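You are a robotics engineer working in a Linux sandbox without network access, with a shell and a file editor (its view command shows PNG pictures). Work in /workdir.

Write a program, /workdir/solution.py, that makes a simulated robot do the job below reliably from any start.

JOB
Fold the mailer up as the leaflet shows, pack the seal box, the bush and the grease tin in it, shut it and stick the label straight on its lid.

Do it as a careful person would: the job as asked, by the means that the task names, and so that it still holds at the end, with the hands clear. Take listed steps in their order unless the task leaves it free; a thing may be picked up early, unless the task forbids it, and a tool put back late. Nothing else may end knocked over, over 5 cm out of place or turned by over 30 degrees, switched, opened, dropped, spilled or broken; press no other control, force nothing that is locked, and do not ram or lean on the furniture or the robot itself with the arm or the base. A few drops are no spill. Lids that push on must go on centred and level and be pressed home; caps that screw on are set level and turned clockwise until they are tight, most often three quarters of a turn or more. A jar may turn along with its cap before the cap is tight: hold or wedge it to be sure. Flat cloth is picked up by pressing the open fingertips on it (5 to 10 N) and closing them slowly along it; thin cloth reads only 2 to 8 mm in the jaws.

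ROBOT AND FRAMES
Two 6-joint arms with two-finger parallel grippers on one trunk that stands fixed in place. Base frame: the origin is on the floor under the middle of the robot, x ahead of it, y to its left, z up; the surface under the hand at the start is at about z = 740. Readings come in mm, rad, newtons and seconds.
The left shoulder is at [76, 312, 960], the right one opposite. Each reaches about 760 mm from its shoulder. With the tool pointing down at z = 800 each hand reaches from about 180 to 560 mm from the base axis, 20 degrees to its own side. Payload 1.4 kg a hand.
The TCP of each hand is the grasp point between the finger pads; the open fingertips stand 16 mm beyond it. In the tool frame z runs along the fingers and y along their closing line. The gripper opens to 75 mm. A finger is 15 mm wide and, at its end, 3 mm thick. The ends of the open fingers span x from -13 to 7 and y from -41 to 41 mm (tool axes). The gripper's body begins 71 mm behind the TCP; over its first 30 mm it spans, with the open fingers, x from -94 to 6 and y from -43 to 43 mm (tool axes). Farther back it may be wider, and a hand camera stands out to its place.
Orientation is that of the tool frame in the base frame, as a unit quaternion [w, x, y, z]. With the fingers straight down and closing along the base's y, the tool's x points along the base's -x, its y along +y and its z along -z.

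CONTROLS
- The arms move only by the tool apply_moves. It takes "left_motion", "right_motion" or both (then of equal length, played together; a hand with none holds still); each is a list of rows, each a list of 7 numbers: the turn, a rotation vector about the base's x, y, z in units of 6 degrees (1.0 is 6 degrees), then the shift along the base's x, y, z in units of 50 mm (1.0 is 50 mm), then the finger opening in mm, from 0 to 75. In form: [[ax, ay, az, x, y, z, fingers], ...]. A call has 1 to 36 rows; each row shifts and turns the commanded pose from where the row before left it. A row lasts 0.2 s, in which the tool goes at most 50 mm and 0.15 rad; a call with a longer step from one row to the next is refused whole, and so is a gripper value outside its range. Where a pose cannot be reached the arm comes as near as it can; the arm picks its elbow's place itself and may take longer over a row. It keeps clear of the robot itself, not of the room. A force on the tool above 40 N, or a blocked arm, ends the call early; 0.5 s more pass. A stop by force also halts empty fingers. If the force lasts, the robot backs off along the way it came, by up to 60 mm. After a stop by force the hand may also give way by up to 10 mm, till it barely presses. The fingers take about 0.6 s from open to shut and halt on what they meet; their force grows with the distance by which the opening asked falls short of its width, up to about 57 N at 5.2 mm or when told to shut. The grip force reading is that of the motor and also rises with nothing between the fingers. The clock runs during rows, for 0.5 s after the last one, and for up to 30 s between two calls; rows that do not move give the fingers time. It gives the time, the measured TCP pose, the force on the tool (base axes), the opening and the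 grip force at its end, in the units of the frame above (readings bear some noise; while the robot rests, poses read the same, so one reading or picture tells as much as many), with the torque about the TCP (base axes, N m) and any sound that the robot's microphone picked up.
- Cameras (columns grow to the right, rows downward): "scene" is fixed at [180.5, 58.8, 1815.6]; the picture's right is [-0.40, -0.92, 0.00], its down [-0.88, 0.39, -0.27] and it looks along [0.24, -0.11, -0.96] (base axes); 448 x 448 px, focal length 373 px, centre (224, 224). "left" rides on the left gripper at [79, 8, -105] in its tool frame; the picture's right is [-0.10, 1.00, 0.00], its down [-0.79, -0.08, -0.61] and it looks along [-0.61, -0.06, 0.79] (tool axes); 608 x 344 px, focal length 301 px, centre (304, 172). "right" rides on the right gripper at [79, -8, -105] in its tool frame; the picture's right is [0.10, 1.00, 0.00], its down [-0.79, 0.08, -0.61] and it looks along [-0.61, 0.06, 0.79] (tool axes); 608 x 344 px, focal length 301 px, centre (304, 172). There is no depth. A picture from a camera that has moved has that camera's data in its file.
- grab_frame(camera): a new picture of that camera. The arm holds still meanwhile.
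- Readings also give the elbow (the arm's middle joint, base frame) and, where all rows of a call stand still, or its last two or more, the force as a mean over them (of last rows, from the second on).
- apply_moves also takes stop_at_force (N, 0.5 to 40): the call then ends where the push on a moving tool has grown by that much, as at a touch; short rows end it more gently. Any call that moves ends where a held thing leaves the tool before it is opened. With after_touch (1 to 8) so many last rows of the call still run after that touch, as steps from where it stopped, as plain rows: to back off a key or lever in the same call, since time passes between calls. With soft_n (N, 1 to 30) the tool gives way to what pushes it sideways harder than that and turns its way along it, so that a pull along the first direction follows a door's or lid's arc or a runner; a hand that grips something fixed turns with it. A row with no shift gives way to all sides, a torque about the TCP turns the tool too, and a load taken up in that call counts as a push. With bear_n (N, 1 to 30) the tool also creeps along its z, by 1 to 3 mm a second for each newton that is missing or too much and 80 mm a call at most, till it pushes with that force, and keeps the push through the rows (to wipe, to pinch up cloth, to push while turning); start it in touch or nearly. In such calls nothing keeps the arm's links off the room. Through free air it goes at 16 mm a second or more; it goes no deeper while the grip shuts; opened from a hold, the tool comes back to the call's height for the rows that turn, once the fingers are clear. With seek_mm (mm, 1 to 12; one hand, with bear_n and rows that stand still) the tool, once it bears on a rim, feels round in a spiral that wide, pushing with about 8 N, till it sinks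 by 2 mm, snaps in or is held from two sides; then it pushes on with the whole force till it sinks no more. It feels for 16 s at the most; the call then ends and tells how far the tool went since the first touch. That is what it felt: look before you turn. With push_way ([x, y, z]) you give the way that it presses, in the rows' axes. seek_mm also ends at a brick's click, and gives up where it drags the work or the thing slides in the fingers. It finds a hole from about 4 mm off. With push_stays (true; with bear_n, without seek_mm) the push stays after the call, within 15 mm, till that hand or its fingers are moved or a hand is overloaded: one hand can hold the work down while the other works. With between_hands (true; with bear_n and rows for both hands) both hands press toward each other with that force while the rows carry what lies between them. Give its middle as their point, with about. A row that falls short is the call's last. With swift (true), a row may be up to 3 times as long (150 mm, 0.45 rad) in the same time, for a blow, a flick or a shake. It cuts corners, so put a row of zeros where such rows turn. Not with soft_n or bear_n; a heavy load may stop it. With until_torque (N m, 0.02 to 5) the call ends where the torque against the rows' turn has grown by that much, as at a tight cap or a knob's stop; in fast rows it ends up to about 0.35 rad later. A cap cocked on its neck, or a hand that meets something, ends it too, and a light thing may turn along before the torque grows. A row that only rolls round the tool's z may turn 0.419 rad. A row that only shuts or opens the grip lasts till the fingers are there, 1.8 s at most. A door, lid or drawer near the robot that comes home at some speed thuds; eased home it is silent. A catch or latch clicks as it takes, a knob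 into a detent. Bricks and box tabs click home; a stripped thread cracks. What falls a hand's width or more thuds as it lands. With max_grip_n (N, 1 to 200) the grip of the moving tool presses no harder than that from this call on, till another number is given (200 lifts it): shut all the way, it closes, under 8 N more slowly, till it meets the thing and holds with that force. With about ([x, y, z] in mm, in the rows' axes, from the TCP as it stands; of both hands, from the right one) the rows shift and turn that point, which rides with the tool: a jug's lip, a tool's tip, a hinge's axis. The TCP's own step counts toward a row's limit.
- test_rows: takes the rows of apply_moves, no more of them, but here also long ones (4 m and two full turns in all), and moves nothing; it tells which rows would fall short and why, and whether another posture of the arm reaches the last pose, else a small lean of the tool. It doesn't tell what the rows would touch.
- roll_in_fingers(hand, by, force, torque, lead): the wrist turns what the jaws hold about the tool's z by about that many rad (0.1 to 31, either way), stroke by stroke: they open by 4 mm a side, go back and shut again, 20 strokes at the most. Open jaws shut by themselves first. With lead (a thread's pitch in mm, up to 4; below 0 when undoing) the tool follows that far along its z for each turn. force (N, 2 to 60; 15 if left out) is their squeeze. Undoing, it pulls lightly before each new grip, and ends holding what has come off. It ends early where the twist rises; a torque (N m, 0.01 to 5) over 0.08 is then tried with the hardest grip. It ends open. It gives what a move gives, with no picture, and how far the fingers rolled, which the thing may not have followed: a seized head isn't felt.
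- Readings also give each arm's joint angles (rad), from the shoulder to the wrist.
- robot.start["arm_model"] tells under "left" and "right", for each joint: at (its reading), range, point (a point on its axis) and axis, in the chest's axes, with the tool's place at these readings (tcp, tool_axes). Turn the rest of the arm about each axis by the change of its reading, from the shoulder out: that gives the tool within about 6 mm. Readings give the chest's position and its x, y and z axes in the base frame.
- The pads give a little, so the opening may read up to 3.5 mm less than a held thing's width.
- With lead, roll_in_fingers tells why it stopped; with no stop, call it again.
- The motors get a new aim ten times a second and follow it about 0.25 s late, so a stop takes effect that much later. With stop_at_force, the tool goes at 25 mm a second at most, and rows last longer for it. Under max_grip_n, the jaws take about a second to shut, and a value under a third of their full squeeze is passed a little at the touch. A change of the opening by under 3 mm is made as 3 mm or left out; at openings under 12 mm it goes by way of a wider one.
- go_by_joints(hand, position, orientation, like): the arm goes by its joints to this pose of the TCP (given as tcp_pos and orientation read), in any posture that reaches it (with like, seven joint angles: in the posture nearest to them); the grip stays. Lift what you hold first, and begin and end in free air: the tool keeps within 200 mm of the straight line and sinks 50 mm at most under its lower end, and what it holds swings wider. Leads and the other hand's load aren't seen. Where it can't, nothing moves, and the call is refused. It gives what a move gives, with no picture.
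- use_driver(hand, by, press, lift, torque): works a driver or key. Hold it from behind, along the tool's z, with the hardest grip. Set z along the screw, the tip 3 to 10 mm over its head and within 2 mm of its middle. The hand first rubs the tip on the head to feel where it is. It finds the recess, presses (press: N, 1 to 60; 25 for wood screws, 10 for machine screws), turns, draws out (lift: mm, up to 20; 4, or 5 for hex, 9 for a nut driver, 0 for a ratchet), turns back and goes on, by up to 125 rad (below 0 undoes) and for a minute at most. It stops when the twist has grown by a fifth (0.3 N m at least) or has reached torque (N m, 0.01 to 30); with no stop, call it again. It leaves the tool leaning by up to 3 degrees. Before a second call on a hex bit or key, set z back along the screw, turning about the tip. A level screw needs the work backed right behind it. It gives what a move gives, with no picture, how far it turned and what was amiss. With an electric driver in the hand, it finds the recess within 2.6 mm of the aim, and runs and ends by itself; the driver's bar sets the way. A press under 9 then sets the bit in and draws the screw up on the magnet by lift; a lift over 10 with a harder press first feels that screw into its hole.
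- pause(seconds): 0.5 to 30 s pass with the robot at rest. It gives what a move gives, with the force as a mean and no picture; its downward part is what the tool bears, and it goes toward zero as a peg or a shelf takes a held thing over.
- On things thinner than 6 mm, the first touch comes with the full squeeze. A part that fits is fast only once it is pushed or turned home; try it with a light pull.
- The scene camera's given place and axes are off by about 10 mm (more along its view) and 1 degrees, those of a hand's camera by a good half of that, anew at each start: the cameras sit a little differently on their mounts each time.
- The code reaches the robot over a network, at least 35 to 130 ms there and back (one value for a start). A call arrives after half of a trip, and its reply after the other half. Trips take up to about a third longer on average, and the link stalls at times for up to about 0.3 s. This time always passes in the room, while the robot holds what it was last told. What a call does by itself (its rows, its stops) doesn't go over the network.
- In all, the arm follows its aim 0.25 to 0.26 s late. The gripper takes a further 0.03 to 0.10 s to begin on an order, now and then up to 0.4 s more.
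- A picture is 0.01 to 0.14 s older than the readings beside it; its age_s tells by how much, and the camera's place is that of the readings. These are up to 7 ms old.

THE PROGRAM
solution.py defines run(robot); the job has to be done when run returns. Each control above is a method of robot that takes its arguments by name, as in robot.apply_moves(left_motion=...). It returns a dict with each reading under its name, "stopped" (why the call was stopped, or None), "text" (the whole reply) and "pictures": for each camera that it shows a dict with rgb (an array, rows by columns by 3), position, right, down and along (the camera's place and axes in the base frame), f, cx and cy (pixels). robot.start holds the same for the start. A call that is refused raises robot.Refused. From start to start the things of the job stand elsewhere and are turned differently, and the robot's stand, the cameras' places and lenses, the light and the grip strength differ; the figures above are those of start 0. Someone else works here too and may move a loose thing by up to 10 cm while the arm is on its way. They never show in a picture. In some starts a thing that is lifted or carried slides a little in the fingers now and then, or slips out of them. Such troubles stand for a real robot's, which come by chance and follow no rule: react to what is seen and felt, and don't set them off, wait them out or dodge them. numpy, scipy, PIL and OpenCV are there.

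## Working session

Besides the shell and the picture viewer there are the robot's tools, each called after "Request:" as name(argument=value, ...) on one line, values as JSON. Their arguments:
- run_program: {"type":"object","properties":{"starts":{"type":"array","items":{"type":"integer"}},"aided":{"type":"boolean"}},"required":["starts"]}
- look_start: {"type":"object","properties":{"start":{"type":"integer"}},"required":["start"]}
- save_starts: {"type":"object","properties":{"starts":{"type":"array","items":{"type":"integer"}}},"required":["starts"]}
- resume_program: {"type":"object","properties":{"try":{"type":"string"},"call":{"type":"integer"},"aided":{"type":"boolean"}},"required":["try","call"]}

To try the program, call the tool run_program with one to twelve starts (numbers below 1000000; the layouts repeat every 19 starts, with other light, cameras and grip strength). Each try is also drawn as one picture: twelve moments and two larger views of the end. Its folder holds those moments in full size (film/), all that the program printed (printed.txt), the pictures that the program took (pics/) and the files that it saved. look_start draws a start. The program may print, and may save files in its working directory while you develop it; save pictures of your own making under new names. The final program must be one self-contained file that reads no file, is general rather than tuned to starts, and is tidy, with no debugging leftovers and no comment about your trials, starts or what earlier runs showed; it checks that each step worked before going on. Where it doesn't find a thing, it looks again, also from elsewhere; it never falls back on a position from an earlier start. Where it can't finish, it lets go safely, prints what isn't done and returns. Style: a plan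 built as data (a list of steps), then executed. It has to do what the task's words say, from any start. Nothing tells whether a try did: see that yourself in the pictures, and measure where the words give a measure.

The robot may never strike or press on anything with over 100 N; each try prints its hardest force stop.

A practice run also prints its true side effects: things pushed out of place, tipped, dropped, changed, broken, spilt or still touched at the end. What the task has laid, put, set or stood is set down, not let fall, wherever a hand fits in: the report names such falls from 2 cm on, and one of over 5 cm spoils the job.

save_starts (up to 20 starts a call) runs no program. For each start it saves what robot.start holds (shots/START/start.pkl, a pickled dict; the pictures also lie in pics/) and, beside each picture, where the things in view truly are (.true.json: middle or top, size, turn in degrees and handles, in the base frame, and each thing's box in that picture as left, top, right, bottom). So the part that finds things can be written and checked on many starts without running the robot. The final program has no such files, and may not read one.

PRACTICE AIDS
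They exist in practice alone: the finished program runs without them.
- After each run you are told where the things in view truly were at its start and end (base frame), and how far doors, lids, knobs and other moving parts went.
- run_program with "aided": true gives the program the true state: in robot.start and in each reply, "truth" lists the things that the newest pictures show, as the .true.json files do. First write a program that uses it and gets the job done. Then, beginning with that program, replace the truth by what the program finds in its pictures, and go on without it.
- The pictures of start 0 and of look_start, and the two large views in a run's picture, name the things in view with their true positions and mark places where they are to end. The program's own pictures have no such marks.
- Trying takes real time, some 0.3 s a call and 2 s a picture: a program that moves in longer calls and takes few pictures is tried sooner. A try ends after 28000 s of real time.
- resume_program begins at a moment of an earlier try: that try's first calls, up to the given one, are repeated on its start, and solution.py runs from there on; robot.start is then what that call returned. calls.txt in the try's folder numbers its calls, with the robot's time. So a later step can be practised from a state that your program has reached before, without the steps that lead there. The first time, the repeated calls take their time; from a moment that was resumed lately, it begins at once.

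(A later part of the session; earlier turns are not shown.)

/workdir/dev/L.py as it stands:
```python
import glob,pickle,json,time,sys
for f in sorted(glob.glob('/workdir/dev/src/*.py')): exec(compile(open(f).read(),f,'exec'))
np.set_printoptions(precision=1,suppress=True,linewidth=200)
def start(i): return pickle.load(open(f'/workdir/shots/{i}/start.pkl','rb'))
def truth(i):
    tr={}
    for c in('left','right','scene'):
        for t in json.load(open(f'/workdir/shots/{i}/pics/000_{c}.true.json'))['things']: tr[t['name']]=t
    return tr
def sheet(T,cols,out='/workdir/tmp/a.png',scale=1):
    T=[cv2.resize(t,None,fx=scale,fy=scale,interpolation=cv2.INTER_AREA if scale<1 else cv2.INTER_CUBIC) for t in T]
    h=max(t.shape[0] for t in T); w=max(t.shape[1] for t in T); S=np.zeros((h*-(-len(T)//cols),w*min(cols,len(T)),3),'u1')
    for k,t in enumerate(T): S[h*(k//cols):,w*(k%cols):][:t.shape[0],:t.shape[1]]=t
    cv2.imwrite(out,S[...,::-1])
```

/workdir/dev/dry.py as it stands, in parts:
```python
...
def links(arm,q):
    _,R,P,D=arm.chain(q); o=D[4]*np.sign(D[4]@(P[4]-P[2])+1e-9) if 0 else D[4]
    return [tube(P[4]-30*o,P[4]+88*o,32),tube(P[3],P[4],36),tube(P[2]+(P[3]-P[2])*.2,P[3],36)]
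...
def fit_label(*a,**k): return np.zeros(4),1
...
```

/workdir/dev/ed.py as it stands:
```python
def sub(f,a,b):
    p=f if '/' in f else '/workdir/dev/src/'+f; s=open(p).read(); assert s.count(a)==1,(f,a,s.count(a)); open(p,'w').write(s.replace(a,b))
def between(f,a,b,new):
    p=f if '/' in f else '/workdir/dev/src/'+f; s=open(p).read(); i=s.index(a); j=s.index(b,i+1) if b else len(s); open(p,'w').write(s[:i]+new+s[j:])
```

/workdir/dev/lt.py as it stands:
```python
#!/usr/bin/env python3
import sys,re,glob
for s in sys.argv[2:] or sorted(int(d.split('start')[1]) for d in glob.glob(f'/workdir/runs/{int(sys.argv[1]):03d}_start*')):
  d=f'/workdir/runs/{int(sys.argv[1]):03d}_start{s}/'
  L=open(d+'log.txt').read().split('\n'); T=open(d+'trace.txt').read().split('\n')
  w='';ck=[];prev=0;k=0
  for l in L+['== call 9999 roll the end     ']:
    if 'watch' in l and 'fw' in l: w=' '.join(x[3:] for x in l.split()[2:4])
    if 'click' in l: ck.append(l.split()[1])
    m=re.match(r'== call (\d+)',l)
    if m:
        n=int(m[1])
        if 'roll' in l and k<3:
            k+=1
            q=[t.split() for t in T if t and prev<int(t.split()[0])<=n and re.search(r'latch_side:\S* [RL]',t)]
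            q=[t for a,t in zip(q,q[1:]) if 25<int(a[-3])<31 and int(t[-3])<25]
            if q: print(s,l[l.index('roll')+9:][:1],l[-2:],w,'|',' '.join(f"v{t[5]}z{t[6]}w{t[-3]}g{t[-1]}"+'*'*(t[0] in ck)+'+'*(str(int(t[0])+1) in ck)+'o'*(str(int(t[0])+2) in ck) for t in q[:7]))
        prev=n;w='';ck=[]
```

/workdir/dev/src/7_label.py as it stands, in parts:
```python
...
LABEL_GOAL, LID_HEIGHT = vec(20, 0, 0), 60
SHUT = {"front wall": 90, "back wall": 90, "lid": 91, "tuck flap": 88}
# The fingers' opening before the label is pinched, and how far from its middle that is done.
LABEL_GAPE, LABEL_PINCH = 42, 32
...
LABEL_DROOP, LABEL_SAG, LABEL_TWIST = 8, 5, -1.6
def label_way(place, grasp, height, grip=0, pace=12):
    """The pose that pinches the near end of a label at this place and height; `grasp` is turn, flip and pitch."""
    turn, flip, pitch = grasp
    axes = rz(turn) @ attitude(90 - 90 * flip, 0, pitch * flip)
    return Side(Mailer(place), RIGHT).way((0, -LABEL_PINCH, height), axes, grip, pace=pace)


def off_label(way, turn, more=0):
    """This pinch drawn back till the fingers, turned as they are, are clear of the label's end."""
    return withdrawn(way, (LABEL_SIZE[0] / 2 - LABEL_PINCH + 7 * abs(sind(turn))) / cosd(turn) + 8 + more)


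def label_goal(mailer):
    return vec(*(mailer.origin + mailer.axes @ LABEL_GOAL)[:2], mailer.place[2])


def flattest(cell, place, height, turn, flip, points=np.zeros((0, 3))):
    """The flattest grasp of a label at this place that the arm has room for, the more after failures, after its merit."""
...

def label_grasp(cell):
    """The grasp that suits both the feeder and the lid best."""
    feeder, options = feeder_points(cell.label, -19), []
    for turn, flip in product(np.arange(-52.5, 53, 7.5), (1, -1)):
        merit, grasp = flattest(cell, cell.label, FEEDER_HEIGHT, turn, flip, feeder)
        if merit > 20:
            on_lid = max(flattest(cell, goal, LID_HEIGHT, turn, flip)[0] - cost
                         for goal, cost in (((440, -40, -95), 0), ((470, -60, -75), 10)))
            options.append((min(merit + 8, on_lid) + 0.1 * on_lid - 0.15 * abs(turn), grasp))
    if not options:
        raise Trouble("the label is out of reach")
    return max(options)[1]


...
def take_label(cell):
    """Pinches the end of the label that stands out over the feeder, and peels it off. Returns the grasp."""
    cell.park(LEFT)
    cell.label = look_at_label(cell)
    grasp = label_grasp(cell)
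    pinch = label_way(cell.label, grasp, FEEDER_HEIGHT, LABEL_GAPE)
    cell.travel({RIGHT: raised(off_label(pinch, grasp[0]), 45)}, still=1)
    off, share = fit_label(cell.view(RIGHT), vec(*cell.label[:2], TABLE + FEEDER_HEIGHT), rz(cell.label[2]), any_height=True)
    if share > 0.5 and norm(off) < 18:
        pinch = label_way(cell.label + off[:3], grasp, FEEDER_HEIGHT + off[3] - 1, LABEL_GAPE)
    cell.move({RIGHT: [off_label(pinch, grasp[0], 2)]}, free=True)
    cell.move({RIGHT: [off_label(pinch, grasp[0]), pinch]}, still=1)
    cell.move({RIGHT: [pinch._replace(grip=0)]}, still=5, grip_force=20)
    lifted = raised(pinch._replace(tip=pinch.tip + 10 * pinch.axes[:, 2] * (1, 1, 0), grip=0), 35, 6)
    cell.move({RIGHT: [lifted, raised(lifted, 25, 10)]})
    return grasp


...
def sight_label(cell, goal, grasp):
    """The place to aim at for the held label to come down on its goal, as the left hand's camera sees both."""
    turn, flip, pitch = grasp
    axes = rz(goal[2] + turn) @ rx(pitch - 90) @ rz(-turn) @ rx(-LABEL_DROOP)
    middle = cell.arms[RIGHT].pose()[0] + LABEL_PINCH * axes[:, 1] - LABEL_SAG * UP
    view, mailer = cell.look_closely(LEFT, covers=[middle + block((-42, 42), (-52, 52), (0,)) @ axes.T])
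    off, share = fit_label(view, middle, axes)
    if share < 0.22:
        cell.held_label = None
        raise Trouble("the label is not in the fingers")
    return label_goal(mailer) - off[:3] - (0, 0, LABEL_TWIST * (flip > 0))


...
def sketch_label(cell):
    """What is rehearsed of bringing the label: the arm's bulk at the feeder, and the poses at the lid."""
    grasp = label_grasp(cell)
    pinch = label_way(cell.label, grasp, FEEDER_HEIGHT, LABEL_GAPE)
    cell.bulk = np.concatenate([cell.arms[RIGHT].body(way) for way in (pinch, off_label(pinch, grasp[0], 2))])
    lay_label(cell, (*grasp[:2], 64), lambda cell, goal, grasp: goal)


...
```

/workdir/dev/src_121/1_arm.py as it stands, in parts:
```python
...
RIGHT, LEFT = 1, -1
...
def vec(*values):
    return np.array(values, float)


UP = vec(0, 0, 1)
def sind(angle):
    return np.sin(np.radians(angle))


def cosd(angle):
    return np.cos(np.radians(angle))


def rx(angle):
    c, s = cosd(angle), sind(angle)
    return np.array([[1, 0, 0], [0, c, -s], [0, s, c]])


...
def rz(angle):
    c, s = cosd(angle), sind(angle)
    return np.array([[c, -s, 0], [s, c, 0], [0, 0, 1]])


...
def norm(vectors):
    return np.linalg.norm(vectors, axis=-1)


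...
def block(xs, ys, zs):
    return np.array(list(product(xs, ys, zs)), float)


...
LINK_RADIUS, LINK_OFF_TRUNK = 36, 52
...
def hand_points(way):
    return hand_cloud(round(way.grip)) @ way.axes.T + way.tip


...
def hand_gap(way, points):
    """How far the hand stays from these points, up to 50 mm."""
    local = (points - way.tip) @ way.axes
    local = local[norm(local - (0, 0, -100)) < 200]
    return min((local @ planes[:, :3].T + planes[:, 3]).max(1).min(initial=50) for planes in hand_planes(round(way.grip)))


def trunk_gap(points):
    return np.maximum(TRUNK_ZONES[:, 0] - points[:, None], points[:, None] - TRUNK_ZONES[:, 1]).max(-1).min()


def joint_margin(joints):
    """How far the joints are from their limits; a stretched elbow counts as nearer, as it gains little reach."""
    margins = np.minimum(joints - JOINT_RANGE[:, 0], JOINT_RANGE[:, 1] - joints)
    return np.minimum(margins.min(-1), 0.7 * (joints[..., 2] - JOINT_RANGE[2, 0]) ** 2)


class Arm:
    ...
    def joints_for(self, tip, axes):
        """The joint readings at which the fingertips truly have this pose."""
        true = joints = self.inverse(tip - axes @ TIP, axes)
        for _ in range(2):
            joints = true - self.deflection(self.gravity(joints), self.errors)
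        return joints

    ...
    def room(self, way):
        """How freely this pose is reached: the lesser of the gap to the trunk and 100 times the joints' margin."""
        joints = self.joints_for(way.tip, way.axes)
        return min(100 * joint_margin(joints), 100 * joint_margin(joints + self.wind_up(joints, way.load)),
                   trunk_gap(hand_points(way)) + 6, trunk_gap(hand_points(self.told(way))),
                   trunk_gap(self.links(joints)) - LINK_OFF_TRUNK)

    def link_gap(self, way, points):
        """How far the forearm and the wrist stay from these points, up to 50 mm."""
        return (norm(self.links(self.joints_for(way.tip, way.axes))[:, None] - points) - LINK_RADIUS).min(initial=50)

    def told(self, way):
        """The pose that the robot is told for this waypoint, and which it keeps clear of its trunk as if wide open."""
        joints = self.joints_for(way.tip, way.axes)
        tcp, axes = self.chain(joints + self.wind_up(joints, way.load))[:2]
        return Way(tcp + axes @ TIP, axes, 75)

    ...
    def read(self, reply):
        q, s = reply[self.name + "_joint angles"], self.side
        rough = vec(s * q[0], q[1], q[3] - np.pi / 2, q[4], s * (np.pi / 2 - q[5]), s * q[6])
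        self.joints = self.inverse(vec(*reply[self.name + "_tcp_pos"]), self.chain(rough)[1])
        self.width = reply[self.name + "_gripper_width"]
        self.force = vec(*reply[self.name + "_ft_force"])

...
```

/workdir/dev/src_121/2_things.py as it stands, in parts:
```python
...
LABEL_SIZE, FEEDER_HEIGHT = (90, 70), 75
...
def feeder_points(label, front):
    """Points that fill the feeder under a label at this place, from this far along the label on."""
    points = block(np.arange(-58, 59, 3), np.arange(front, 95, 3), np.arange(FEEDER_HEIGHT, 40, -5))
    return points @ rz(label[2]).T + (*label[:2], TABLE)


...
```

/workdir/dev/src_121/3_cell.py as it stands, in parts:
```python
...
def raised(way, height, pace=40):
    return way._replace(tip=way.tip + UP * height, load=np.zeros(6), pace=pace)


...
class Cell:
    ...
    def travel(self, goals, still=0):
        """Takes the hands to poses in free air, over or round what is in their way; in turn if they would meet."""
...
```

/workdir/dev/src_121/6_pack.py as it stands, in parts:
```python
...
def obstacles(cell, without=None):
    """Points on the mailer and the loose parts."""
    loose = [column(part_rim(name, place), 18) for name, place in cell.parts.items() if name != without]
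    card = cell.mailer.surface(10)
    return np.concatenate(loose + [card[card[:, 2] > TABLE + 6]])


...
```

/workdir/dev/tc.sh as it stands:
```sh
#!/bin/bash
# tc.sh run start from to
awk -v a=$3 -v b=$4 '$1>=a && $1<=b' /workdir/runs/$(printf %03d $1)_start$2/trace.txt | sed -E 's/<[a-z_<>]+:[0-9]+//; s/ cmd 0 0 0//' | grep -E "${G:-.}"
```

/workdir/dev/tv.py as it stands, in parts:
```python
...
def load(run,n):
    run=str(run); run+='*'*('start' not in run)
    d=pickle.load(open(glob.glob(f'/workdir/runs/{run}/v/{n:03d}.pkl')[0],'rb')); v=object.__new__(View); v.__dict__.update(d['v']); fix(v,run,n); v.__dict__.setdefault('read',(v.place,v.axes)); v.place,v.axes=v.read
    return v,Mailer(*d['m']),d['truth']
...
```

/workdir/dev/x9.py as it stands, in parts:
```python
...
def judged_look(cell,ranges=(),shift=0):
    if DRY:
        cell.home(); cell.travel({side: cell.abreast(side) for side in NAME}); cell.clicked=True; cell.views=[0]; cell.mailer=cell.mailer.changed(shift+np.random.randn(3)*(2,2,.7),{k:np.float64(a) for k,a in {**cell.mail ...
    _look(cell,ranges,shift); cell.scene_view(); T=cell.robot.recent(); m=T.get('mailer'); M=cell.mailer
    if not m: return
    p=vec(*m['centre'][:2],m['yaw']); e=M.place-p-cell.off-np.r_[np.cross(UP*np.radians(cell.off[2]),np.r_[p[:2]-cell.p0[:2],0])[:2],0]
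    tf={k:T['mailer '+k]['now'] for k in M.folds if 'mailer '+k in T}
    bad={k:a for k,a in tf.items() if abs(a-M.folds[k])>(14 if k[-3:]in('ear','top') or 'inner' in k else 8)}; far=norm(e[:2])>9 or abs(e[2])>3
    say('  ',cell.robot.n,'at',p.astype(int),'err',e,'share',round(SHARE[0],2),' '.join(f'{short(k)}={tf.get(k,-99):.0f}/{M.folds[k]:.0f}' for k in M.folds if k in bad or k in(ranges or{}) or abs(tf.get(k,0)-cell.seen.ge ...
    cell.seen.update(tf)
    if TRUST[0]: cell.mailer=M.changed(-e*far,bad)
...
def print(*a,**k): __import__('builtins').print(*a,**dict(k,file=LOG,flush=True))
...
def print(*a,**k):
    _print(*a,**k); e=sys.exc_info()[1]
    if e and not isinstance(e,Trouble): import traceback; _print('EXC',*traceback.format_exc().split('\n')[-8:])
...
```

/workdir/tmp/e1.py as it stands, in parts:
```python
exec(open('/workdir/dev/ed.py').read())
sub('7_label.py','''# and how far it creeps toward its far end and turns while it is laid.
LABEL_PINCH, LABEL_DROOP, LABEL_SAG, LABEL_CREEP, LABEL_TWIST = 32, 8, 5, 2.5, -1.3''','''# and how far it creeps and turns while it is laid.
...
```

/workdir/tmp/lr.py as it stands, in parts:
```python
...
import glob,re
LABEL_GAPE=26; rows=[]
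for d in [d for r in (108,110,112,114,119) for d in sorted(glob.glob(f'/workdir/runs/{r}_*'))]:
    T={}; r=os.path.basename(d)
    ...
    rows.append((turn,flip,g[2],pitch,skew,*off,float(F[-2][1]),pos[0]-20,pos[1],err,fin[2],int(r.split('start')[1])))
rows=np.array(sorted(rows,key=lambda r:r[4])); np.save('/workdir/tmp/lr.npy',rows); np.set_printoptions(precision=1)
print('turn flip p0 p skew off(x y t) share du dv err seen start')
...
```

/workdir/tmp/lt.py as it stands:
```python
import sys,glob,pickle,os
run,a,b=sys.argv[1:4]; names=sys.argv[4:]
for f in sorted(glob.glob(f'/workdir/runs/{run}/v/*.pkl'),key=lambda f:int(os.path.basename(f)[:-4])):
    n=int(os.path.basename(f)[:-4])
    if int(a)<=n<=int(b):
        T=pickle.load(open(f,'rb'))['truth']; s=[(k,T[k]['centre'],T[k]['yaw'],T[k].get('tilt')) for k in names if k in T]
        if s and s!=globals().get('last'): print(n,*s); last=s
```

```bash
cd /workdir && sed -i 's/for r in (108,110,112,114,119)/for r in (121,)/; s/^LABEL_GAPE=26; //; s#tmp/lr.npy#tmp/lr2.npy#' tmp/lr.py && OMP_NUM_THREADS=1 python3 tmp/lr.py; grep -n '!!' runs/121_start158/log.txt | grep -v click | cut -c1-170 | tail -8; grep -n "pack the\|shut the" runs/121_start152/log.txt runs/121_start149/log.txt | cut -c1-100
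```

```text
turn flip p0 p skew off(x y t) share du dv err seen start
-22.5 1 70 58 -3.1 5.7 -3.1 -1.8 0 0.8 -2.8 1.1 3.8 3.3 154
-30 1 67 64 -2.6 4.8 -4.1 -3.8 0 0.7 -0.6 3.4 -1.9 -3.1 153
-22.5 1 79 64 -2.1 19.5 2.6 -1.5 0 0.8 2.1 -0 -0.2 -1.1 145
-22.5 1 79 64 -2.1 7.7 0.6 -0.6 0 0.7 -4.2 1.1 0.5 -0.6 152
-15 1 79 64 -1.5 8.4 1.6 0.4 0 0.7 -2.7 -0.5 -0.8 -0.9 148
-22.5 1 79 70 -1.2 7.1 -0.7 -0.2 0 0.7 0.1 2.2 -0.9 -1.5 151
-15 1 79 70 -0.9 13.5 6.3 0.2 0 0.8 2.9 0.5 -0.2 -1.1 146
0 -1 79 64 0 1.3 -0.9 1.1 0 0.7 0.7 -1.5 -1.5 -2.9 144
15 -1 64 70 0.9 -1.3 2.1 2.5 0 0.8 0.2 -0.9 -0.2 -0.9 147
37.5 -1 58 73 1.2 2 4.9 -0.7 0 0.8 0.9 -0.5 -0.5 -1.1 149
37.5 -1 58 73 1.2 1.4 1 1.9 0 0.8 -3.2 -2.7 -0.5 -1.1 158
45 -1 64 73 1.3 1.6 2.4 2.6 0 0.8 -2.3 -3.5 -0.5 -1.9 150
13:  !! 92 ['stopped in row 10 (right hand): the force on the tool passed its limit at 40 N (the readings are from after the stop); the commanded pose is now the measured
73:  !! 421 ['stopped in row 9 (right hand): the held thing left the tool; the commanded pose is now the measured one']
136:  !! 757 ['stopped in row 2 (left hand): the force on the tool passed its limit at 40 N (the readings are from after the stop); the commanded pose is now the measured
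runs/121_start152/log.txt:78:== call 498 t=1000 pack the seal box ok
runs/121_start152/log.txt:83:== call 518 t=1036 pack the grease tin ok
runs/121_start152/log.txt:89:== call 538 t=1074 pack the bush ok
runs/121_start152/log.txt:109:shut the lid: the finger has slipped off the tuck flap
runs/121_start152/log.txt:113:== call 678 t=1338 shut the lid FAILED
runs/121_start152/log.txt:121:== call 734 t=1431 shut the lid ok
runs/121_start149/log.txt:78:== call 459 t=884 pack the seal box ok
runs/121_start149/log.txt:84:== call 479 t=919 pack the grease tin ok
runs/121_start149/log.txt:90:== call 499 t=954 pack the bush ok
runs/121_start149/log.txt:112:shut the lid: the finger has slipped off the tuck flap
runs/121_start149/log.txt:115:== call 639 t=1208 shut the lid FAILED
runs/121_start149/log.txt:123:== call 694 t=1297 shut the lid ok
```

```bash
cd /workdir && for s in 121_start154 119_start135 112_start97 114_start121 114_start125 121_start152; do grep -A3 "shut the lid ok" runs/$s/log.txt | cut -c1-80 | tr '\n' '|'; echo; done; sed -n '/    def rooms/,/^def make_room/p' dev/src/8_place.py
```

```text
== call 734 t=1382 shut the lid ok|   735 go () [32]|   738 label fit [ 0.5 -0.7  1.4  0. ] 0.98|   738 detour r 1 bring_label 0.7|
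== call 674 t=1300 shut the lid ok|   675 go () [22]|   678 label fit [-0.7  0.1  1.4] 0.98|   678 detour r 1 bring_label 0.6|
== call 672 t=1330 shut the lid ok|   673 go () [14]|   676 label fit [ 1.1 -0.1  1.6] 0.98|   676 detour r 1 bring_label 0.8|
== call 770 t=1472 shut the lid ok|   771 go () [27]|   774 label fit [-0.8 -0.7  2.1] 0.98|   774 detour r 1 bring_label 0.6|
== call 710 t=1382 shut the lid ok|   711 go () [25]|   714 label fit [-1.2  0.2 -0.5] 1.0|   714 detour r 1 bring_label 0.1|
== call 734 t=1431 shut the lid ok|   735 go () [29]|   738 label fit [-0.7  0.2 -2.2  0. ] 0.98|   738 detour r 2 bring_label 0.8|
    def rooms(self, cell, places):
        """For each place, how many mm or hundredths of a rad the step has to spare there."""
        rooms = cell.table.behind_edge(placed(places, self.feet)[0]).min(1)
        for side, (tcps, axes, offsets) in self.poses.items():
            tcps, turns = placed(places, tcps)
            joints = cell.arms[side].inverse(tcps, turns[:, None] @ axes)[:, None] + offsets
            rooms = np.minimum(rooms, 100 * joint_margin(joints).min((1, 2)))
        for point in self.bulk[self.bulk[:, 2] < TABLE + LID_HEIGHT + 30]:
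            (x, y), c, s = (point - places).T[:2], cosd(places[:, 2]), sind(places[:, 2])
            beside = np.maximum(abs(x * c + y * s) - 93, abs(y * c - x * s) - 57)
            rooms = np.minimum(rooms, beside.clip(min=point[2] - TABLE - LID_HEIGHT))
        near = rooms > -8
        if near.any():
            rooms[near] = np.minimum(rooms[near], cell.table.gap(placed(places[near], self.space)[0]) - 4)
        return rooms


def rehearse(cell, plan):
    """Works out what each step needs, and the room that it has at each place on the table."""
    mailer = Mailer(USUAL_PLACE)
    for step in plan:
        cell.needs[step.title] = [Needs(cell, step.sketch or step.action, arguments, mailer) for arguments in step.ways]
        mailer = mailer.changed(folds=step.creases)


def schedule(cell, steps, slides):
    """For each of these steps, the mailer's place and the way to do it, with much room and few slides in all.

    The more `slides` have just been made, the less another is worth; so is a way that has failed near that place.
    """
    here = cell.mailer.place
    places, low = np.r_[[here], PLACES], (cell.mailer.surface(14) - cell.mailer.origin) @ cell.mailer.axes
    rooms = [np.array([np.r_[needs.rooms(cell, places[:1]), needs.everywhere - 2] for needs in cell.needs[step.title]])
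             for step in steps]
    for arguments, place in cell.failures:
        room, near = rooms[0][steps[0].ways.index(arguments)], norm((places - place) * (1, 1, 4)) < 35
        room[near] = room[near].clip(max=25) - 7
    totals = [np.zeros(len(places))]
    for room in rooms[::-1]:
        room = room.max(0)
        totals.insert(0, (26 - room).clip(0) ** 2 / 12 + 30 * (6 - room).clip(0) - 0.02 * room
                      + np.minimum(totals[0], totals[0].min() + SLIDE_COST))
    totals[0][1:] += SLIDE_COST * 2 ** slides + 0.05 * norm((PLACES - here) * (1, 1, 4))
    for _ in range(60):
        best = np.argmin(totals[0])
        gaps = cell.table.gap(placed(np.linspace(here, places[best], 8), low)[0])
        if gaps.min() >= min(gaps[0] - 3, 8):
            break
        totals[0][best] += 1000
    chosen = []
    for step, room, total in zip(steps, rooms, totals):
        if total[best] > total.min() + SLIDE_COST:
            best = np.argmin(total + 0.05 * norm((places - places[best]) * (1, 1, 4)))
        chosen.append((places[best], cell.needs[step.title][np.argmax(room[:, best].clip(max=25))]))
    return chosen


def slide_by_wall(cell, shift):
    """Carries the mailer along the table by a finished side wall, or else by the front wall, as far as an arm reaches.

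    Returns how far.
    """
    def grasp(side, lean, share):
        frame = Side(cell.mailer.changed(shift * share), side)
        if side in cell.mailer.walled:
            return anchor_grasp(frame, lean)
        return wall_grasp(frame, frame.folds["front wall"], 46, lean=lean - 10)

    def above(way):
        return withdrawn(raised(way, 40), 25)

    def merit(side, lean, share):
        ends = [grasp(side, lean, k) for k in (0, share)]
        room = cell.room(side, *ends, *map(above, ends))
        return min(room, 12) + 0.03 * room + 5 * share + 0.1 * lean + (side in cell.mailer.walled) - 20 * (room < 4)

    side, lean, share = max(product(NAME, (50, 36, 22), (0.3, 0.6, 1)), key=lambda choice: merit(*choice))
    if merit(side, lean, share) < 10:
        return slide_by_pressing(cell, shift)
    start, end = grasp(side, lean, 0), grasp(side, lean, share)
    cell.park(-side)
    cell.travel({side: above(start)})
    cell.move({side: [start]})
    cell.move({side: [start._replace(grip=0)]}, still=5, grip_force=25 if side in cell.mailer.walled else 15)
    cell.move({side: [end._replace(grip=0)]}, still=1)
    cell.move({side: [end] * 3 + [above(end)]}, grip_force=200)
    return shift * share


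def slide_by_pressing(cell, shift):
    """Drags the mailer along the table under the fingertips of both hands, as far as they reach. Returns about how far."""
    mailer = cell.mailer
    card = mailer.surface(10)
    if mailer.folds["lid"] > 70:
        spots, card = [(72, 0, LID_HEIGHT)], card[:0]
    else:
        spots = [(u, v, CARD) for u, v in ((140, 20), (140, -15), (50, 10), (20, 10))]
        if mailer.folds["back wall"] < 4:
            spots.append((70, 165, CARD))
        card = card[card[:, 2] > TABLE + 8]

    def presser(side, share, spot, head, lean):
        return Side(mailer.changed(shift * share), side).way(spot + UP * 7 * sind(lean), attitude(head, lean), 40,
                                                             force=-8 * UP, pace=12)

    def options(side, share):
        for pose in product(spots, (0, -30, 30, -60), (5, 24, 42)):
            start, end = presser(side, 0, *pose), presser(side, share, *pose)
            room = min(cell.room(side, start, end, raised(start, 60), raised(end, 60)), 2 * hand_gap(start, card),
                       8 + 0.5 * cell.arms[side].link_gap(start, card))
            yield min(room, 11) + 0.1 * min(room, 25) + 0.02 * pose[0][0], share, pose

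    def merit(pair):
        right, left = (presser(side, 0, *option[2]) for side, option in zip(NAME, pair))
        return pair[0][0] + pair[1][0] + 6 * pair[0][1] + min(hand_gap(right, hand_points(left)), 30)

    pair = max((pair for share in (0.4, 1) for pair in product(*(sorted(options(side, share))[-8:] for side in NAME))), key=merit)
    paths = {side: [presser(side, share * k, *pose) for k in (0, 0.3, 0.6, 0.85, 1, 1)] for side, (_, share, pose) in zip(NAME, pair)}
    drags = {side: 3 * unit(path[-1].tip - path[0].tip) for side, path in paths.items()}
    cell.home()
    cell.travel({side: raised(path[0], 60) for side, path in paths.items()})
    cell.move({side: landing(path[0]) for side, path in paths.items()})
    for k in range(1, 6):
        cell.move({side: [path[k]._replace(load=path[k].load + np.r_[drags[side], 0, 0, 0])] for side, path in paths.items()})
        for side, arm in cell.arms.items():
            drag = drags[side] + 0.2 * arm.shortfall() * (1, 1, 0)
            drags[side] = unit(drag) * min(norm(drag), 9)
    cell.move({side: path[-1:] for side, path in paths.items()})
    let_go(cell, RIGHT, LEFT)
    return shift * pair[0][1] * 0.85


def slide(cell, place):
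    by_wall = cell.mailer.folds["front wall"] > 50 and cell.mailer.folds["lid"] < 70
    cell.look(shift=(slide_by_wall if by_wall else slide_by_pressing)(cell, place - cell.mailer.place))


def make_room(cell, steps):
```

```bash
cd /workdir && cat > tmp/lr3.py <<'EOF'
import numpy as np,glob,re,pickle
A=np.load('tmp/lr.npy'); B=np.delete(np.load('tmp/lr2.npy'),8,1); out=[]
for R,new in (A,0),(B,1):
  for turn,flip,p0,p,skew,ox,oy,ot,sh,du,dv,err,seen,st in R:
    d=[d for r in ((112,114,119),(121,))[new] for d in glob.glob(f'runs/{r}_start{int(st)}')][-1]
    L=open(d+'/log.txt').read(); m=re.search(r'lay the label on the lid ok',L); n=int(re.findall(r'(\d+) label fit',L[:m.start()])[-2])
    lf=float(re.search(rf'{n} lid fit \[(.*?)\]',L)[1].split()[2])
    T={}; 
    for k in range(n-25,n+1):
        try: T.update(pickle.load(open(f'{d}/v/{k:03d}.pkl','rb'))['truth'])
        except FileNotFoundError: pass
    a,b=np.array(T['mailer right wall top']['centre']),np.array(T['mailer left wall top']['centre']); yaw=np.degrees(np.arctan2(*(a-b)[1::-1]))
    l=T['label']
    if l['n']!=n: continue
    true=l['yaw']-yaw; vis=skew+ot-lf; corr=lf-ot+((1.6*(flip>0)) if new else .8-skew)
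    out.append((st,turn,p,skew,l['tilt']-(90-p),vis-true,err-(true+corr),err-(true+corr)+skew,err))
print('start turn p skew droop visionerr layturn lay+skew err')
for r in sorted(out,key=lambda r:r[3]): print(' '.join(f'{x:.1f}'.rstrip('0').rstrip('.') for x in r))
EOF
python3 tmp/lr3.py
```

```text
start turn p skew droop visionerr layturn lay+skew err
97 -22.5 55 -3.8 6 1.6 4.6 0.9 3.9
135 -22.5 55 -3.8 6 -0.4 4.9 1.2 6.1
121 -22.5 58 -3.1 4 -1.1 -1.1 -4.3 0.8
154 -22.5 58 -3.1 7 0.4 5.8 2.7 3.8
95 -22.5 61 -2.6 4 -1.4 -1.3 -3.9 0.9
98 -22.5 61 -2.6 4 0.3 0.7 -1.9 1.2
141 -22.5 61 -2.6 7 0.9 2.3 -0.3 2.2
96 -30 64 -2.6 4 -0.6 2.1 -0.5 3.5
153 -30 64 -2.6 7 0.9 -0 -2.6 -1.9
117 -22.5 64 -2.1 7 0.4 -0.6 -2.7 -0.2
122 -22.5 64 -2.1 8 0 1.1 -1 1.9
133 -22.5 64 -2.1 7 0.9 -1 -3.1 -1.1
142 -22.5 64 -2.1 7 -0.1 -0.7 -2.8 0.2
145 -22.5 64 -2.1 8 -0.3 -0 -2.1 -0.2
152 -22.5 64 -2.1 7 0.1 1.1 -1 0.5
100 -22.5 67 -1.6 5 -0.8 0.6 -1.1 2.2
94 -22.5 67 -1.6 4 -0.4 -1.1 -2.7 0.1
134 -30 70 -1.5 7 0.6 -0.7 -2.3 -0.5
148 -15 64 -1.5 7 0.7 -0.2 -1.7 -0.8
99 -22.5 70 -1.2 8 -1 -1 -2.2 0.8
123 -22.5 70 -1.2 8 1.7 -0.3 -1.5 -1.2
132 -22.5 70 -1.2 7 0.6 -0.4 -1.6 -0.2
137 -22.5 70 -1.2 8 1.3 0 -1.2 -0.5
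138 -22.5 70 -1.2 7 0.8 -0.8 -2 -0.8
151 -22.5 70 -1.2 5 0.2 -1.1 -2.3 -0.9
136 -22.5 73 -0.9 8 -0.5 0.2 -0.7 1.5
129 -15 70 -0.9 8 0.2 -1.1 -2 -0.5
146 -15 70 -0.9 8 1.4 0.5 -0.4 -0.2
108 -22.5 76 -0.6 5 0.7 -0 -0.6 0.1
127 -22.5 79 -0.4 11 1 0 -0.3 -0.2
125 0 55 0 7 0.9 0.3 0.3 0.2
144 0 64 0 8 1.5 0 0 -1.5
143 45 76 0.9 7 0.8 -2.2 -1.4 -2.2
147 15 70 0.9 8 1.9 0.8 1.7 -0.2
120 37.5 73 1.2 7 -0.6 -1 0.3 0.4
149 37.5 73 1.2 7 0.3 -1.5 -0.3 -0.5
158 37.5 73 1.2 8 1.2 -0.5 0.7 -0.5
112 45 73 1.3 10 -0.1 -0.1 1.2 0.8
124 45 73 1.3 10 1.2 -0.8 0.5 -1.2
150 45 73 1.3 7 1.3 -0.5 0.8 -0.5
128 15 64 1.5 8 1.5 -0.1 1.3 -0.8
101 37.5 70 1.7 7 0.4 -0.3 1.4 0.1
111 37.5 70 1.7 8 0.9 -0.4 1.3 -0.5
```

```bash
cd /workdir && cat > tmp/lr4.py <<'EOF'
__name__='x'; exec(open('/workdir/tmp/p1.py').read())
for r,n in ('121_start154',734),('119_start135',674),('112_start97',672),('121_start152',734),('114_start121',770):
    c=st(r,n); c.failures=[]; a=c.arms[RIGHT]; g=label_goal(c.mailer); print(r,g.round())
    for p in 64,58:
        w=label_way(g,(-22.5,1,p),60,42); o=[]
        for x in w,off_label(w,-22.5),raised(off_label(w,-22.5),45):
            q=a.joints_for(x.tip,x.axes); o.append((round(100*joint_margin(q)),round(trunk_gap(hand_points(a.told(x)))),round(trunk_gap(a.links(q))-LINK_OFF_TRUNK)))
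        print('  ',p,o,q)
    if n==734 and '154' in r:
        f=feeder_points(c.label,-19)
        for fl in 1,-1: print(fl,[(float(t),int(flattest(c,c.label,75,t,fl,f)[0]),int(flattest(c,g,60,t,fl)[0])) for t in np.arange(-45,46,15)])
EOF
OMP_NUM_THREADS=1 python3 tmp/lr4.py
```

```text
121_start154 [439.  49. -78.]
   64 [(48, 29, 20), (46, 16, 4), (46, 51, 27)] [ 1.21  0.82 -0.01  0.39 -1.08 -0.53]
   58 [(58, 38, 29), (56, 38, 14), (56, 62, 46)] [ 1.19  0.8  -0.07  0.51 -0.97 -0.49]
1 [(-45.0, 79, -81), (-30.0, 70, 64), (-15.0, 58, 55), (0.0, 15, 50), (15.0, -22, 55), (30.0, 4, 58), (45.0, -42, 64)]
-1 [(-45.0, -95, -186), (-30.0, 0, -346), (-15.0, -19, -55), (0.0, 34, 61), (15.0, 58, 64), (30.0, 73, 70), (45.0, 79, 73)]
119_start135 [434.  47. -77.]
   64 [(48, 25, 14), (46, 15, -1), (46, 47, 26)] [ 1.22  0.79  0.04  0.35 -1.08 -0.54]
   58 [(58, 33, 24), (56, 33, 9), (56, 60, 46)] [ 1.19  0.77 -0.02  0.47 -0.97 -0.51]
112_start97 [424.  33. -76.]
   64 [(49, 14, 3), (47, 14, -13), (47, 41, 27)] [ 1.22  0.72  0.19  0.24 -1.07 -0.58]
   58 [(59, 27, 19), (57, 27, 1), (57, 58, 46)] [ 1.2   0.69  0.13  0.38 -0.96 -0.55]
121_start152 [438.  47. -76.]
   64 [(52, 36, 26), (50, 18, 11), (50, 51, 24)] [ 1.19  0.79  0.06  0.29 -1.04 -0.5 ]
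   58 [(62, 44, 36), (60, 42, 21), (60, 64, 44)] [ 1.16  0.77  0.    0.42 -0.93 -0.46]
114_start121 [435. 100. -76.]
   64 [(47, 30, 21), (45, 19, 5), (45, 51, 28)] [ 1.24  0.95 -0.28  0.53 -1.08 -0.43]
   58 [(57, 38, 31), (56, 38, 15), (56, 60, 43)] [ 1.22  0.94 -0.34  0.65 -0.98 -0.4 ]
```

```bash
cd /workdir && cat > tmp/e.py <<'EOF'
exec(open('dev/ed.py').read())
between('7_label.py','def label_grasp(cell):','    if not options:','''def label_grasp(cell, goals=USUAL_GOALS, beside=np.zeros((0, 3))):
    """The grasp that best suits both the feeder, with these points beside it, and one of the goals, rather the first."""
    points, options = np.r_[feeder_points(cell.label, -19), beside], []
    for turn, flip in product(np.arange(-52.5, 53, 7.5), (1, -1)):
        merit, grasp = flattest(cell, cell.label, FEEDER_HEIGHT, turn, flip, points)
        if merit > 20:
            on_lid = max(flattest(cell, goal, LID_HEIGHT, turn, flip)[0] - 10 * rank for rank, goal in enumerate(goals))
            options.append((min(merit + 8, on_lid) + 0.1 * on_lid - 0.15 * abs(turn), grasp))
''')
sub('7_label.py','''    grasp = label_grasp(cell)
    pinch = label_way(cell.label, grasp, FEEDER_HEIGHT, LABEL_GAPE)
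    cell.travel(''','''    grasp, goal = label_grasp(cell), label_goal(cell.mailer)
    if flattest(cell, goal, LID_HEIGHT, *grasp[:2])[0] < LAYING_PITCH - 3:
        grasp = label_grasp(cell, [goal], obstacles(cell))
    pinch = label_way(cell.label, grasp, FEEDER_HEIGHT, LABEL_GAPE)
    cell.travel(''')
sub('7_label.py','(*grasp[:2], 64)','(*grasp[:2], LAYING_PITCH)')
sub('7_label.py','''# The fingers' opening before''','''# Places where the label is well laid, and the hand's pitch from upright below which it tends to come down askew.
USUAL_GOALS, LAYING_PITCH = ((440, -40, -95), (470, -60, -75)), 64
# The fingers' opening before''')
EOF
python3 tmp/e.py; dev/mk.sh dev/x9.py; cat > tmp/lr5.py <<'EOF'
__name__='x'; exec(open('/workdir/tmp/p1.py').read())
for r,n in ('121_start154',734),('119_start135',674),('112_start97',672),('114_start121',770),('114_start125',710):
    c=st(r,n); c.failures=[]; a=c.arms[RIGHT]; g=label_goal(c.mailer); t=time.time()
    g0=label_grasp(c); g1=label_grasp(c,[g],obstacles(c)); p=label_way(c.label,g1,75,42); P=obstacles(c)
    print(r,g0,flattest(c,g,60,*g0[:2])[0],g1,flattest(c,g,60,*g1[:2])[0],[(round(hand_gap(w,P)),round(a.link_gap(w,P)),round(a.room(w))) for w in (p,off_label(p,g1[0],2))],round(time.time()-t,1))
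EOF
OMP_NUM_THREADS=1 python3 tmp/lr5.py | sed 's/np.float64//g'
```

```text
121_start154 ((-30.0), 1, 70) 64 ((-37.5), 1, 79) 73 [(40, 50, 29), (26, 50, 13)] 3.6
119_start135 ((-22.5), 1, 70) 55 ((45.0), -1, 79) 73 [(50, 50, 23), (50, 50, 33)] 3.6
112_start97 ((-22.5), 1, 70) 53.611541139460996 ((45.0), -1, 79) 73 [(50, 50, 35), (50, 50, 26)] 3.8
114_start121 ((-22.5), 1, 67) 59.58581634148848 ((45.0), -1, 79) 76 [(50, 50, 34), (50, 50, 32)] 4.1
114_start125 ((0.0), -1, 79) 31.769331392239337 ((15.0), -1, 67) 64 [(50, 50, 39), (50, 50, 24)] 3.6
```

```bash
cd /workdir && cat > tmp/lr6.py <<'EOF'
import sys; sys.argv=['x']; exec(open('/workdir/dev/tv.py').read())
import re
B=np.delete(np.load('tmp/lr2.npy'),8,1); res=defaultdict(list)
for turn,flip,p0,p,skew,ox,oy,ot,sh,du,dv,err,seen,s in B:
    r=f'121_start{int(s)}'; d='runs/'+r
    L=open(d+'/log.txt').read(); m=re.search(r'lay the label on the lid ok',L); n=int(re.findall(r'(\d+) label fit',L[:m.start()])[-2])
    v,M,T=load(r,n); at=[l for l in open(d+'/trace.txt') if ' R at ' in l and int(l.split()[0])<n][-1].split(' at ')[1].split()[:3]
    axes = rz(M.place[2] + turn) @ rx(p - 90) @ rz(-turn) @ rx(-LABEL_DROOP); mid=M.origin+M.axes@vec(*at)+LABEL_PINCH*axes[:,1]-LABEL_SAG*UP+(ox,oy,0)
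    o0,s0=fit_label(v,mid,axes); mid=mid+(*o0[:2],0); t=time.time()
    for R in 15,22,30,38:
        for a in range(0,360,45):
            st=R*vec(cosd(a),sind(a),0); o,sh=fit_label(v,mid+st,axes); ok=norm(o[:2]+st[:2])<2 and abs(o[2]-o0[2])<1; res[R].append((ok,sh/s0,sh))
for R,x in res.items(): x=np.array(x); print(R,x[:,0].mean().round(2),np.sort(x[x[:,0]==0,2]).round(2)[-8:])
print((time.time()-t)/32)
EOF
OMP_NUM_THREADS=1 python3 tmp/lr6.py
```

```text
15 1.0 []
22 1.0 []
30 0.76 [0.4 0.4 0.5 0.5 0.5 0.5 0.7 0.7]
38 0.45 [0.4 0.5 0.5 0.5 0.5 0.5 0.5 0.7]
0.022152572870254517
```

```bash
cd /workdir && cat > tmp/e.py <<'EOF'
exec(open('dev/ed.py').read())
sub('7_label.py','''    off, share = fit_label(view, middle, axes)
    if share < 0.22:''','''    fits = [(start, *fit_label(view, middle + start, axes)) for start in block((0, -16, 16), (0, -16, 16), (0,))]
    start, off, share = max(fits, key=lambda fit: fit[2] - 0.003 * norm(fit[0]))
    if share < 0.25:''')
sub('7_label.py','label_goal(mailer) - off[:3] - (0','label_goal(mailer) - start - off[:3] - (0')
EOF
python3 tmp/e.py; dev/tc.sh 121 152 519 533 | cut -c1-120; python3 tmp/lt.py 121_start152 500 640 bush | cut -c1-100; dev/tc.sh 121 158 756 761 | cut -c1-120; ls runs/121_start152/v | grep -E "^5[23].*png" | tr '\n' ' '
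```

```text
519 travel:11 R at 151 -84 217 err 1 1 2 F 0 -1 -1 w 75 g 0
519 travel:11 L at -150 -83 216 err 0 2 1 F 0 -1 0 w 74 g 0
520 travel:11 R at 396 -104 190 err 0 -1 0 F 0 1 0 w 0 g 44
521 travel:11 L at -482 -177 90 err -1 0 1 F 0 0 0 w 48 g 0
523 lift:4 L at -482 -176 36 err -1 1 0 F 2 0 1 w 48 g 0
524 lift:5 L at -480 -178 5 err 1 -1 -1 F -2 1 -2 w 48 g 0
525 lift:6 L at -481 -178 5 err 0 -1 -1 F 0 0 0 w 18 g 13
526 lift:9 L at -479 -179 40 err 2 -2 -1 F 2 -2 2 w 18 g 13
527 travel:11 L at -13 -26 132 err -2 -1 -2 F 1 1 0 w 18 g 13
529 set_down:4 L at -12 -24 86 err -1 1 0 F 1 0 1 w 18 g 13
530 set_down:5 L at -11 -24 7 err 0 0 1 F 1 0 0 w 18 g 13
531 set_down:8 L at -12 -24 100 err 0 0 -1 F 2 2 1 w 27 g 0
532 travel:11 R at 150 -84 216 err 0 1 1 F 0 0 0 w 75 g 0
532 travel:11 L at -149 -85 215 err 1 0 0 F 0 -2 0 w 75 g 0
513 ('bush', [303.0, 496.0, 755.0], 59.0, 105)
528 ('bush', [402.0, 25.0, 885.0], -6.0, 89)
533 ('bush', [403.0, 20.0, 758.0], -8.0, 105)
568 ('bush', [405.0, 19.0, 758.0], -8.0, 105)
581 ('bush', [398.0, 31.0, 758.0], 11.0, 105)
616 ('bush', [400.0, 32.0, 758.0], 11.0, 105)
756 lay_label:17 L at 22 23 64 err 2 1 2 cmd 0 0 -7 F 0 0 -13 w 22 g 0
757 lay_label:21 R at 14 -31 76 err -17 24 -51 F -1 0 0 w 16 g 0
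757 lay_label:21 l at 26 25 66 err 6 3 4 cmd 0 0 -7 F 0 0 -1 w 22 g 0
759 press_anew:11 R at 15 -32 73 err 0 -1 0 F 0 0 0 w 16 g 0
759 press_anew:11 L at 22 23 62 err 2 1 0 cmd 0 0 -7 F -1 0 -10 w 22 g 0
760 lay_label:21 R at 30 -55 123 err -1 -1 -3 F 0 -1 2 w 16 g 0
760 lay_label:21 l at 22 23 62 err 2 1 0 cmd 0 0 -7 F 0 0 -10 w 22 g 0
761 let_go:1 L at 15 18 117 err -5 -4 -5 F 0 -2 1 w 22 g 0
522_left.png 528_left.png 533_right.png 534_left.png 536_right.png 537_left.png 538_scene.png 
```

```bash
cd /workdir && python3 tmp/lt.py 121_start152 1 514 bush | cut -c1-100; grep -n "aside" runs/121_start152/log.txt | cut -c1-120; dev/tc.sh 121 152 50 130 | grep -B3 -A8 "lift:6" | awk '{print}' | cut -c1-100 | head -42
```

```text
2 ('bush', [264.0, 166.0, 749.0], 145.0, 0)
84 ('bush', [367.0, 170.0, 756.0], 77.0, 94)
98 ('bush', [303.0, 496.0, 755.0], 59.0, 105)
3:   56 detour l 1 move_aside 0.5
4:   60 aside seal box [554. 316. 171.] [440. 440. 205.]
5:   67 detour l 1 move_aside 0.3
6:   71 aside grease tin [531. 154.  45.] [560. 480. 205.]
7:   78 detour l 1 move_aside 0.2
9:   84 aside bush [274. 168.  79.] [383.  173.1  69. ]
10:   91 detour l 1 move_aside 0.1
11:   95 aside bush [383. 173.  69.] [320. 500. 180.]
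51 travel:11 L at -383 51 91 err 1 -4 2 F -1 1 0 w 68 g 0
53 lift:4 L at -389 66 35 err -1 3 -1 F 2 -2 0 w 68 g 0
54 lift:5 L at -388 65 6 err 0 2 1 F 1 1 0 w 68 g 0
55 lift:6 L at -388 64 5 err 0 1 -1 F 0 1 0 w 45 g 11
56 lift:9 L at -387 62 38 err 1 -1 -3 F 1 -1 0 w 45 g 11
57 travel:11 L at -461 -87 46 err 0 -1 0 F 1 -1 1 w 45 g 11
58 set_down:4 L at -463 -86 37 err -1 0 1 F 1 0 -1 w 45 g 11
59 set_down:5 L at -463 -86 6 err -1 0 2 F 1 0 -1 w 45 g 12
60 set_down:8 L at -462 -86 50 err 0 0 0 F 0 1 2 w 54 g 0
61 travel:11 R at 358 63 190 err 0 0 0 F 0 -1 0 w 0 g 44
62 travel:11 L at -219 91 89 err 0 -1 0 F 0 1 1 w 68 g 0
64 lift:4 L at -225 100 36 err -1 3 0 F 1 -4 0 w 68 g 0
65 lift:5 L at -224 97 7 err 1 0 1 F -1 0 0 w 68 g 0
66 lift:6 L at -224 97 4 err 0 -1 -2 F 0 0 1 w 47 g 14
67 lift:9 L at -224 95 38 err 0 -3 -3 F 0 2 1 w 47 g 14
68 travel:11 L at -539 11 46 err 2 -1 0 F -1 1 0 w 47 g 14
69 set_down:4 L at -541 13 38 err 0 1 2 F 0 0 -1 w 47 g 13
70 set_down:5 L at -541 13 4 err 0 1 1 F -1 0 0 w 47 g 14
71 set_down:8 L at -541 13 50 err 1 1 0 F 0 0 0 w 56 g 0
72 travel:11 R at 359 63 190 err 0 -1 0 F 0 0 -1 w 0 g 44
73 travel:11 L at -149 -145 91 err 0 1 2 F 1 1 0 w 47 g 0
75 lift:4 L at -141 -140 34 err -1 1 0 F 0 1 -1 w 47 g 0
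76 lift:5 L at -141 -140 5 err 0 0 1 F 0 1 0 w 47 g 0
77 lift:6 L at -141 -141 4 err 0 -1 -1 F -1 0 -2 w 25 g 14
78 lift:9 L at -142 -141 38 err -1 -1 -1 F 0 0 1 w 25 g 14
79 travel:11 L at -200 -48 121 err 275 171 77 F 0 0 0 w 11 g 0
81 press_anew:11 R at 359 64 190 err 0 0 0 F 0 0 -1 w 0 g 44
81 press_anew:11 L at -207 -44 126 err 0 0 -1 F 0 0 1 w 0 g 10
82 travel:11 L at -474 -220 44 err 1 0 0 F -1 0 -1 w 0 g 10
83 travel:11 R at 57 -8 161 err -2 -2 1 F -1 0 0 w 75 g 0
83 travel:11 L at -353 -206 189 err -1 -1 -1 F 0 0 0 w 0 g 9
85 travel:11 R at 360 63 190 err 1 -1 0 F 0 2 1 w 0 g 44
86 travel:11 L at -192 -44 89 err 0 1 0 F 1 0 0 w 48 g 0
88 lift:4 L at -184 -43 36 err -1 1 1 F 0 -2 0 w 48 g 0
89 lift:5 L at -184 -44 5 err -1 0 -1 F 0 0 0 w 48 g 0
90 lift:6 L at -185 -43 5 err -1 1 -1 F 1 0 -1 w 33 g 14
91 lift:9 L at -185 -47 38 err -1 -3 -3 F 0 1 1 w 33 g 14
92 travel:11 L at -474 -219 46 err 1 1 0 F 0 0 0 w 33 g 15
93 set_down:4 L at -474 -219 36 err 1 0 0 F 0 1 0 w 33 g 14
94 set_down:5 L at -475 -219 6 err 0 0 2 F 0 0 0 w 33 g 14
95 set_down:8 L at -474 -218 51 err 1 1 1 F 0 0 2 w 42 g 0
96 travel:11 R at 158 -67 216 err 0 3 1 F 0 -1 -1 w 75 g 0
```

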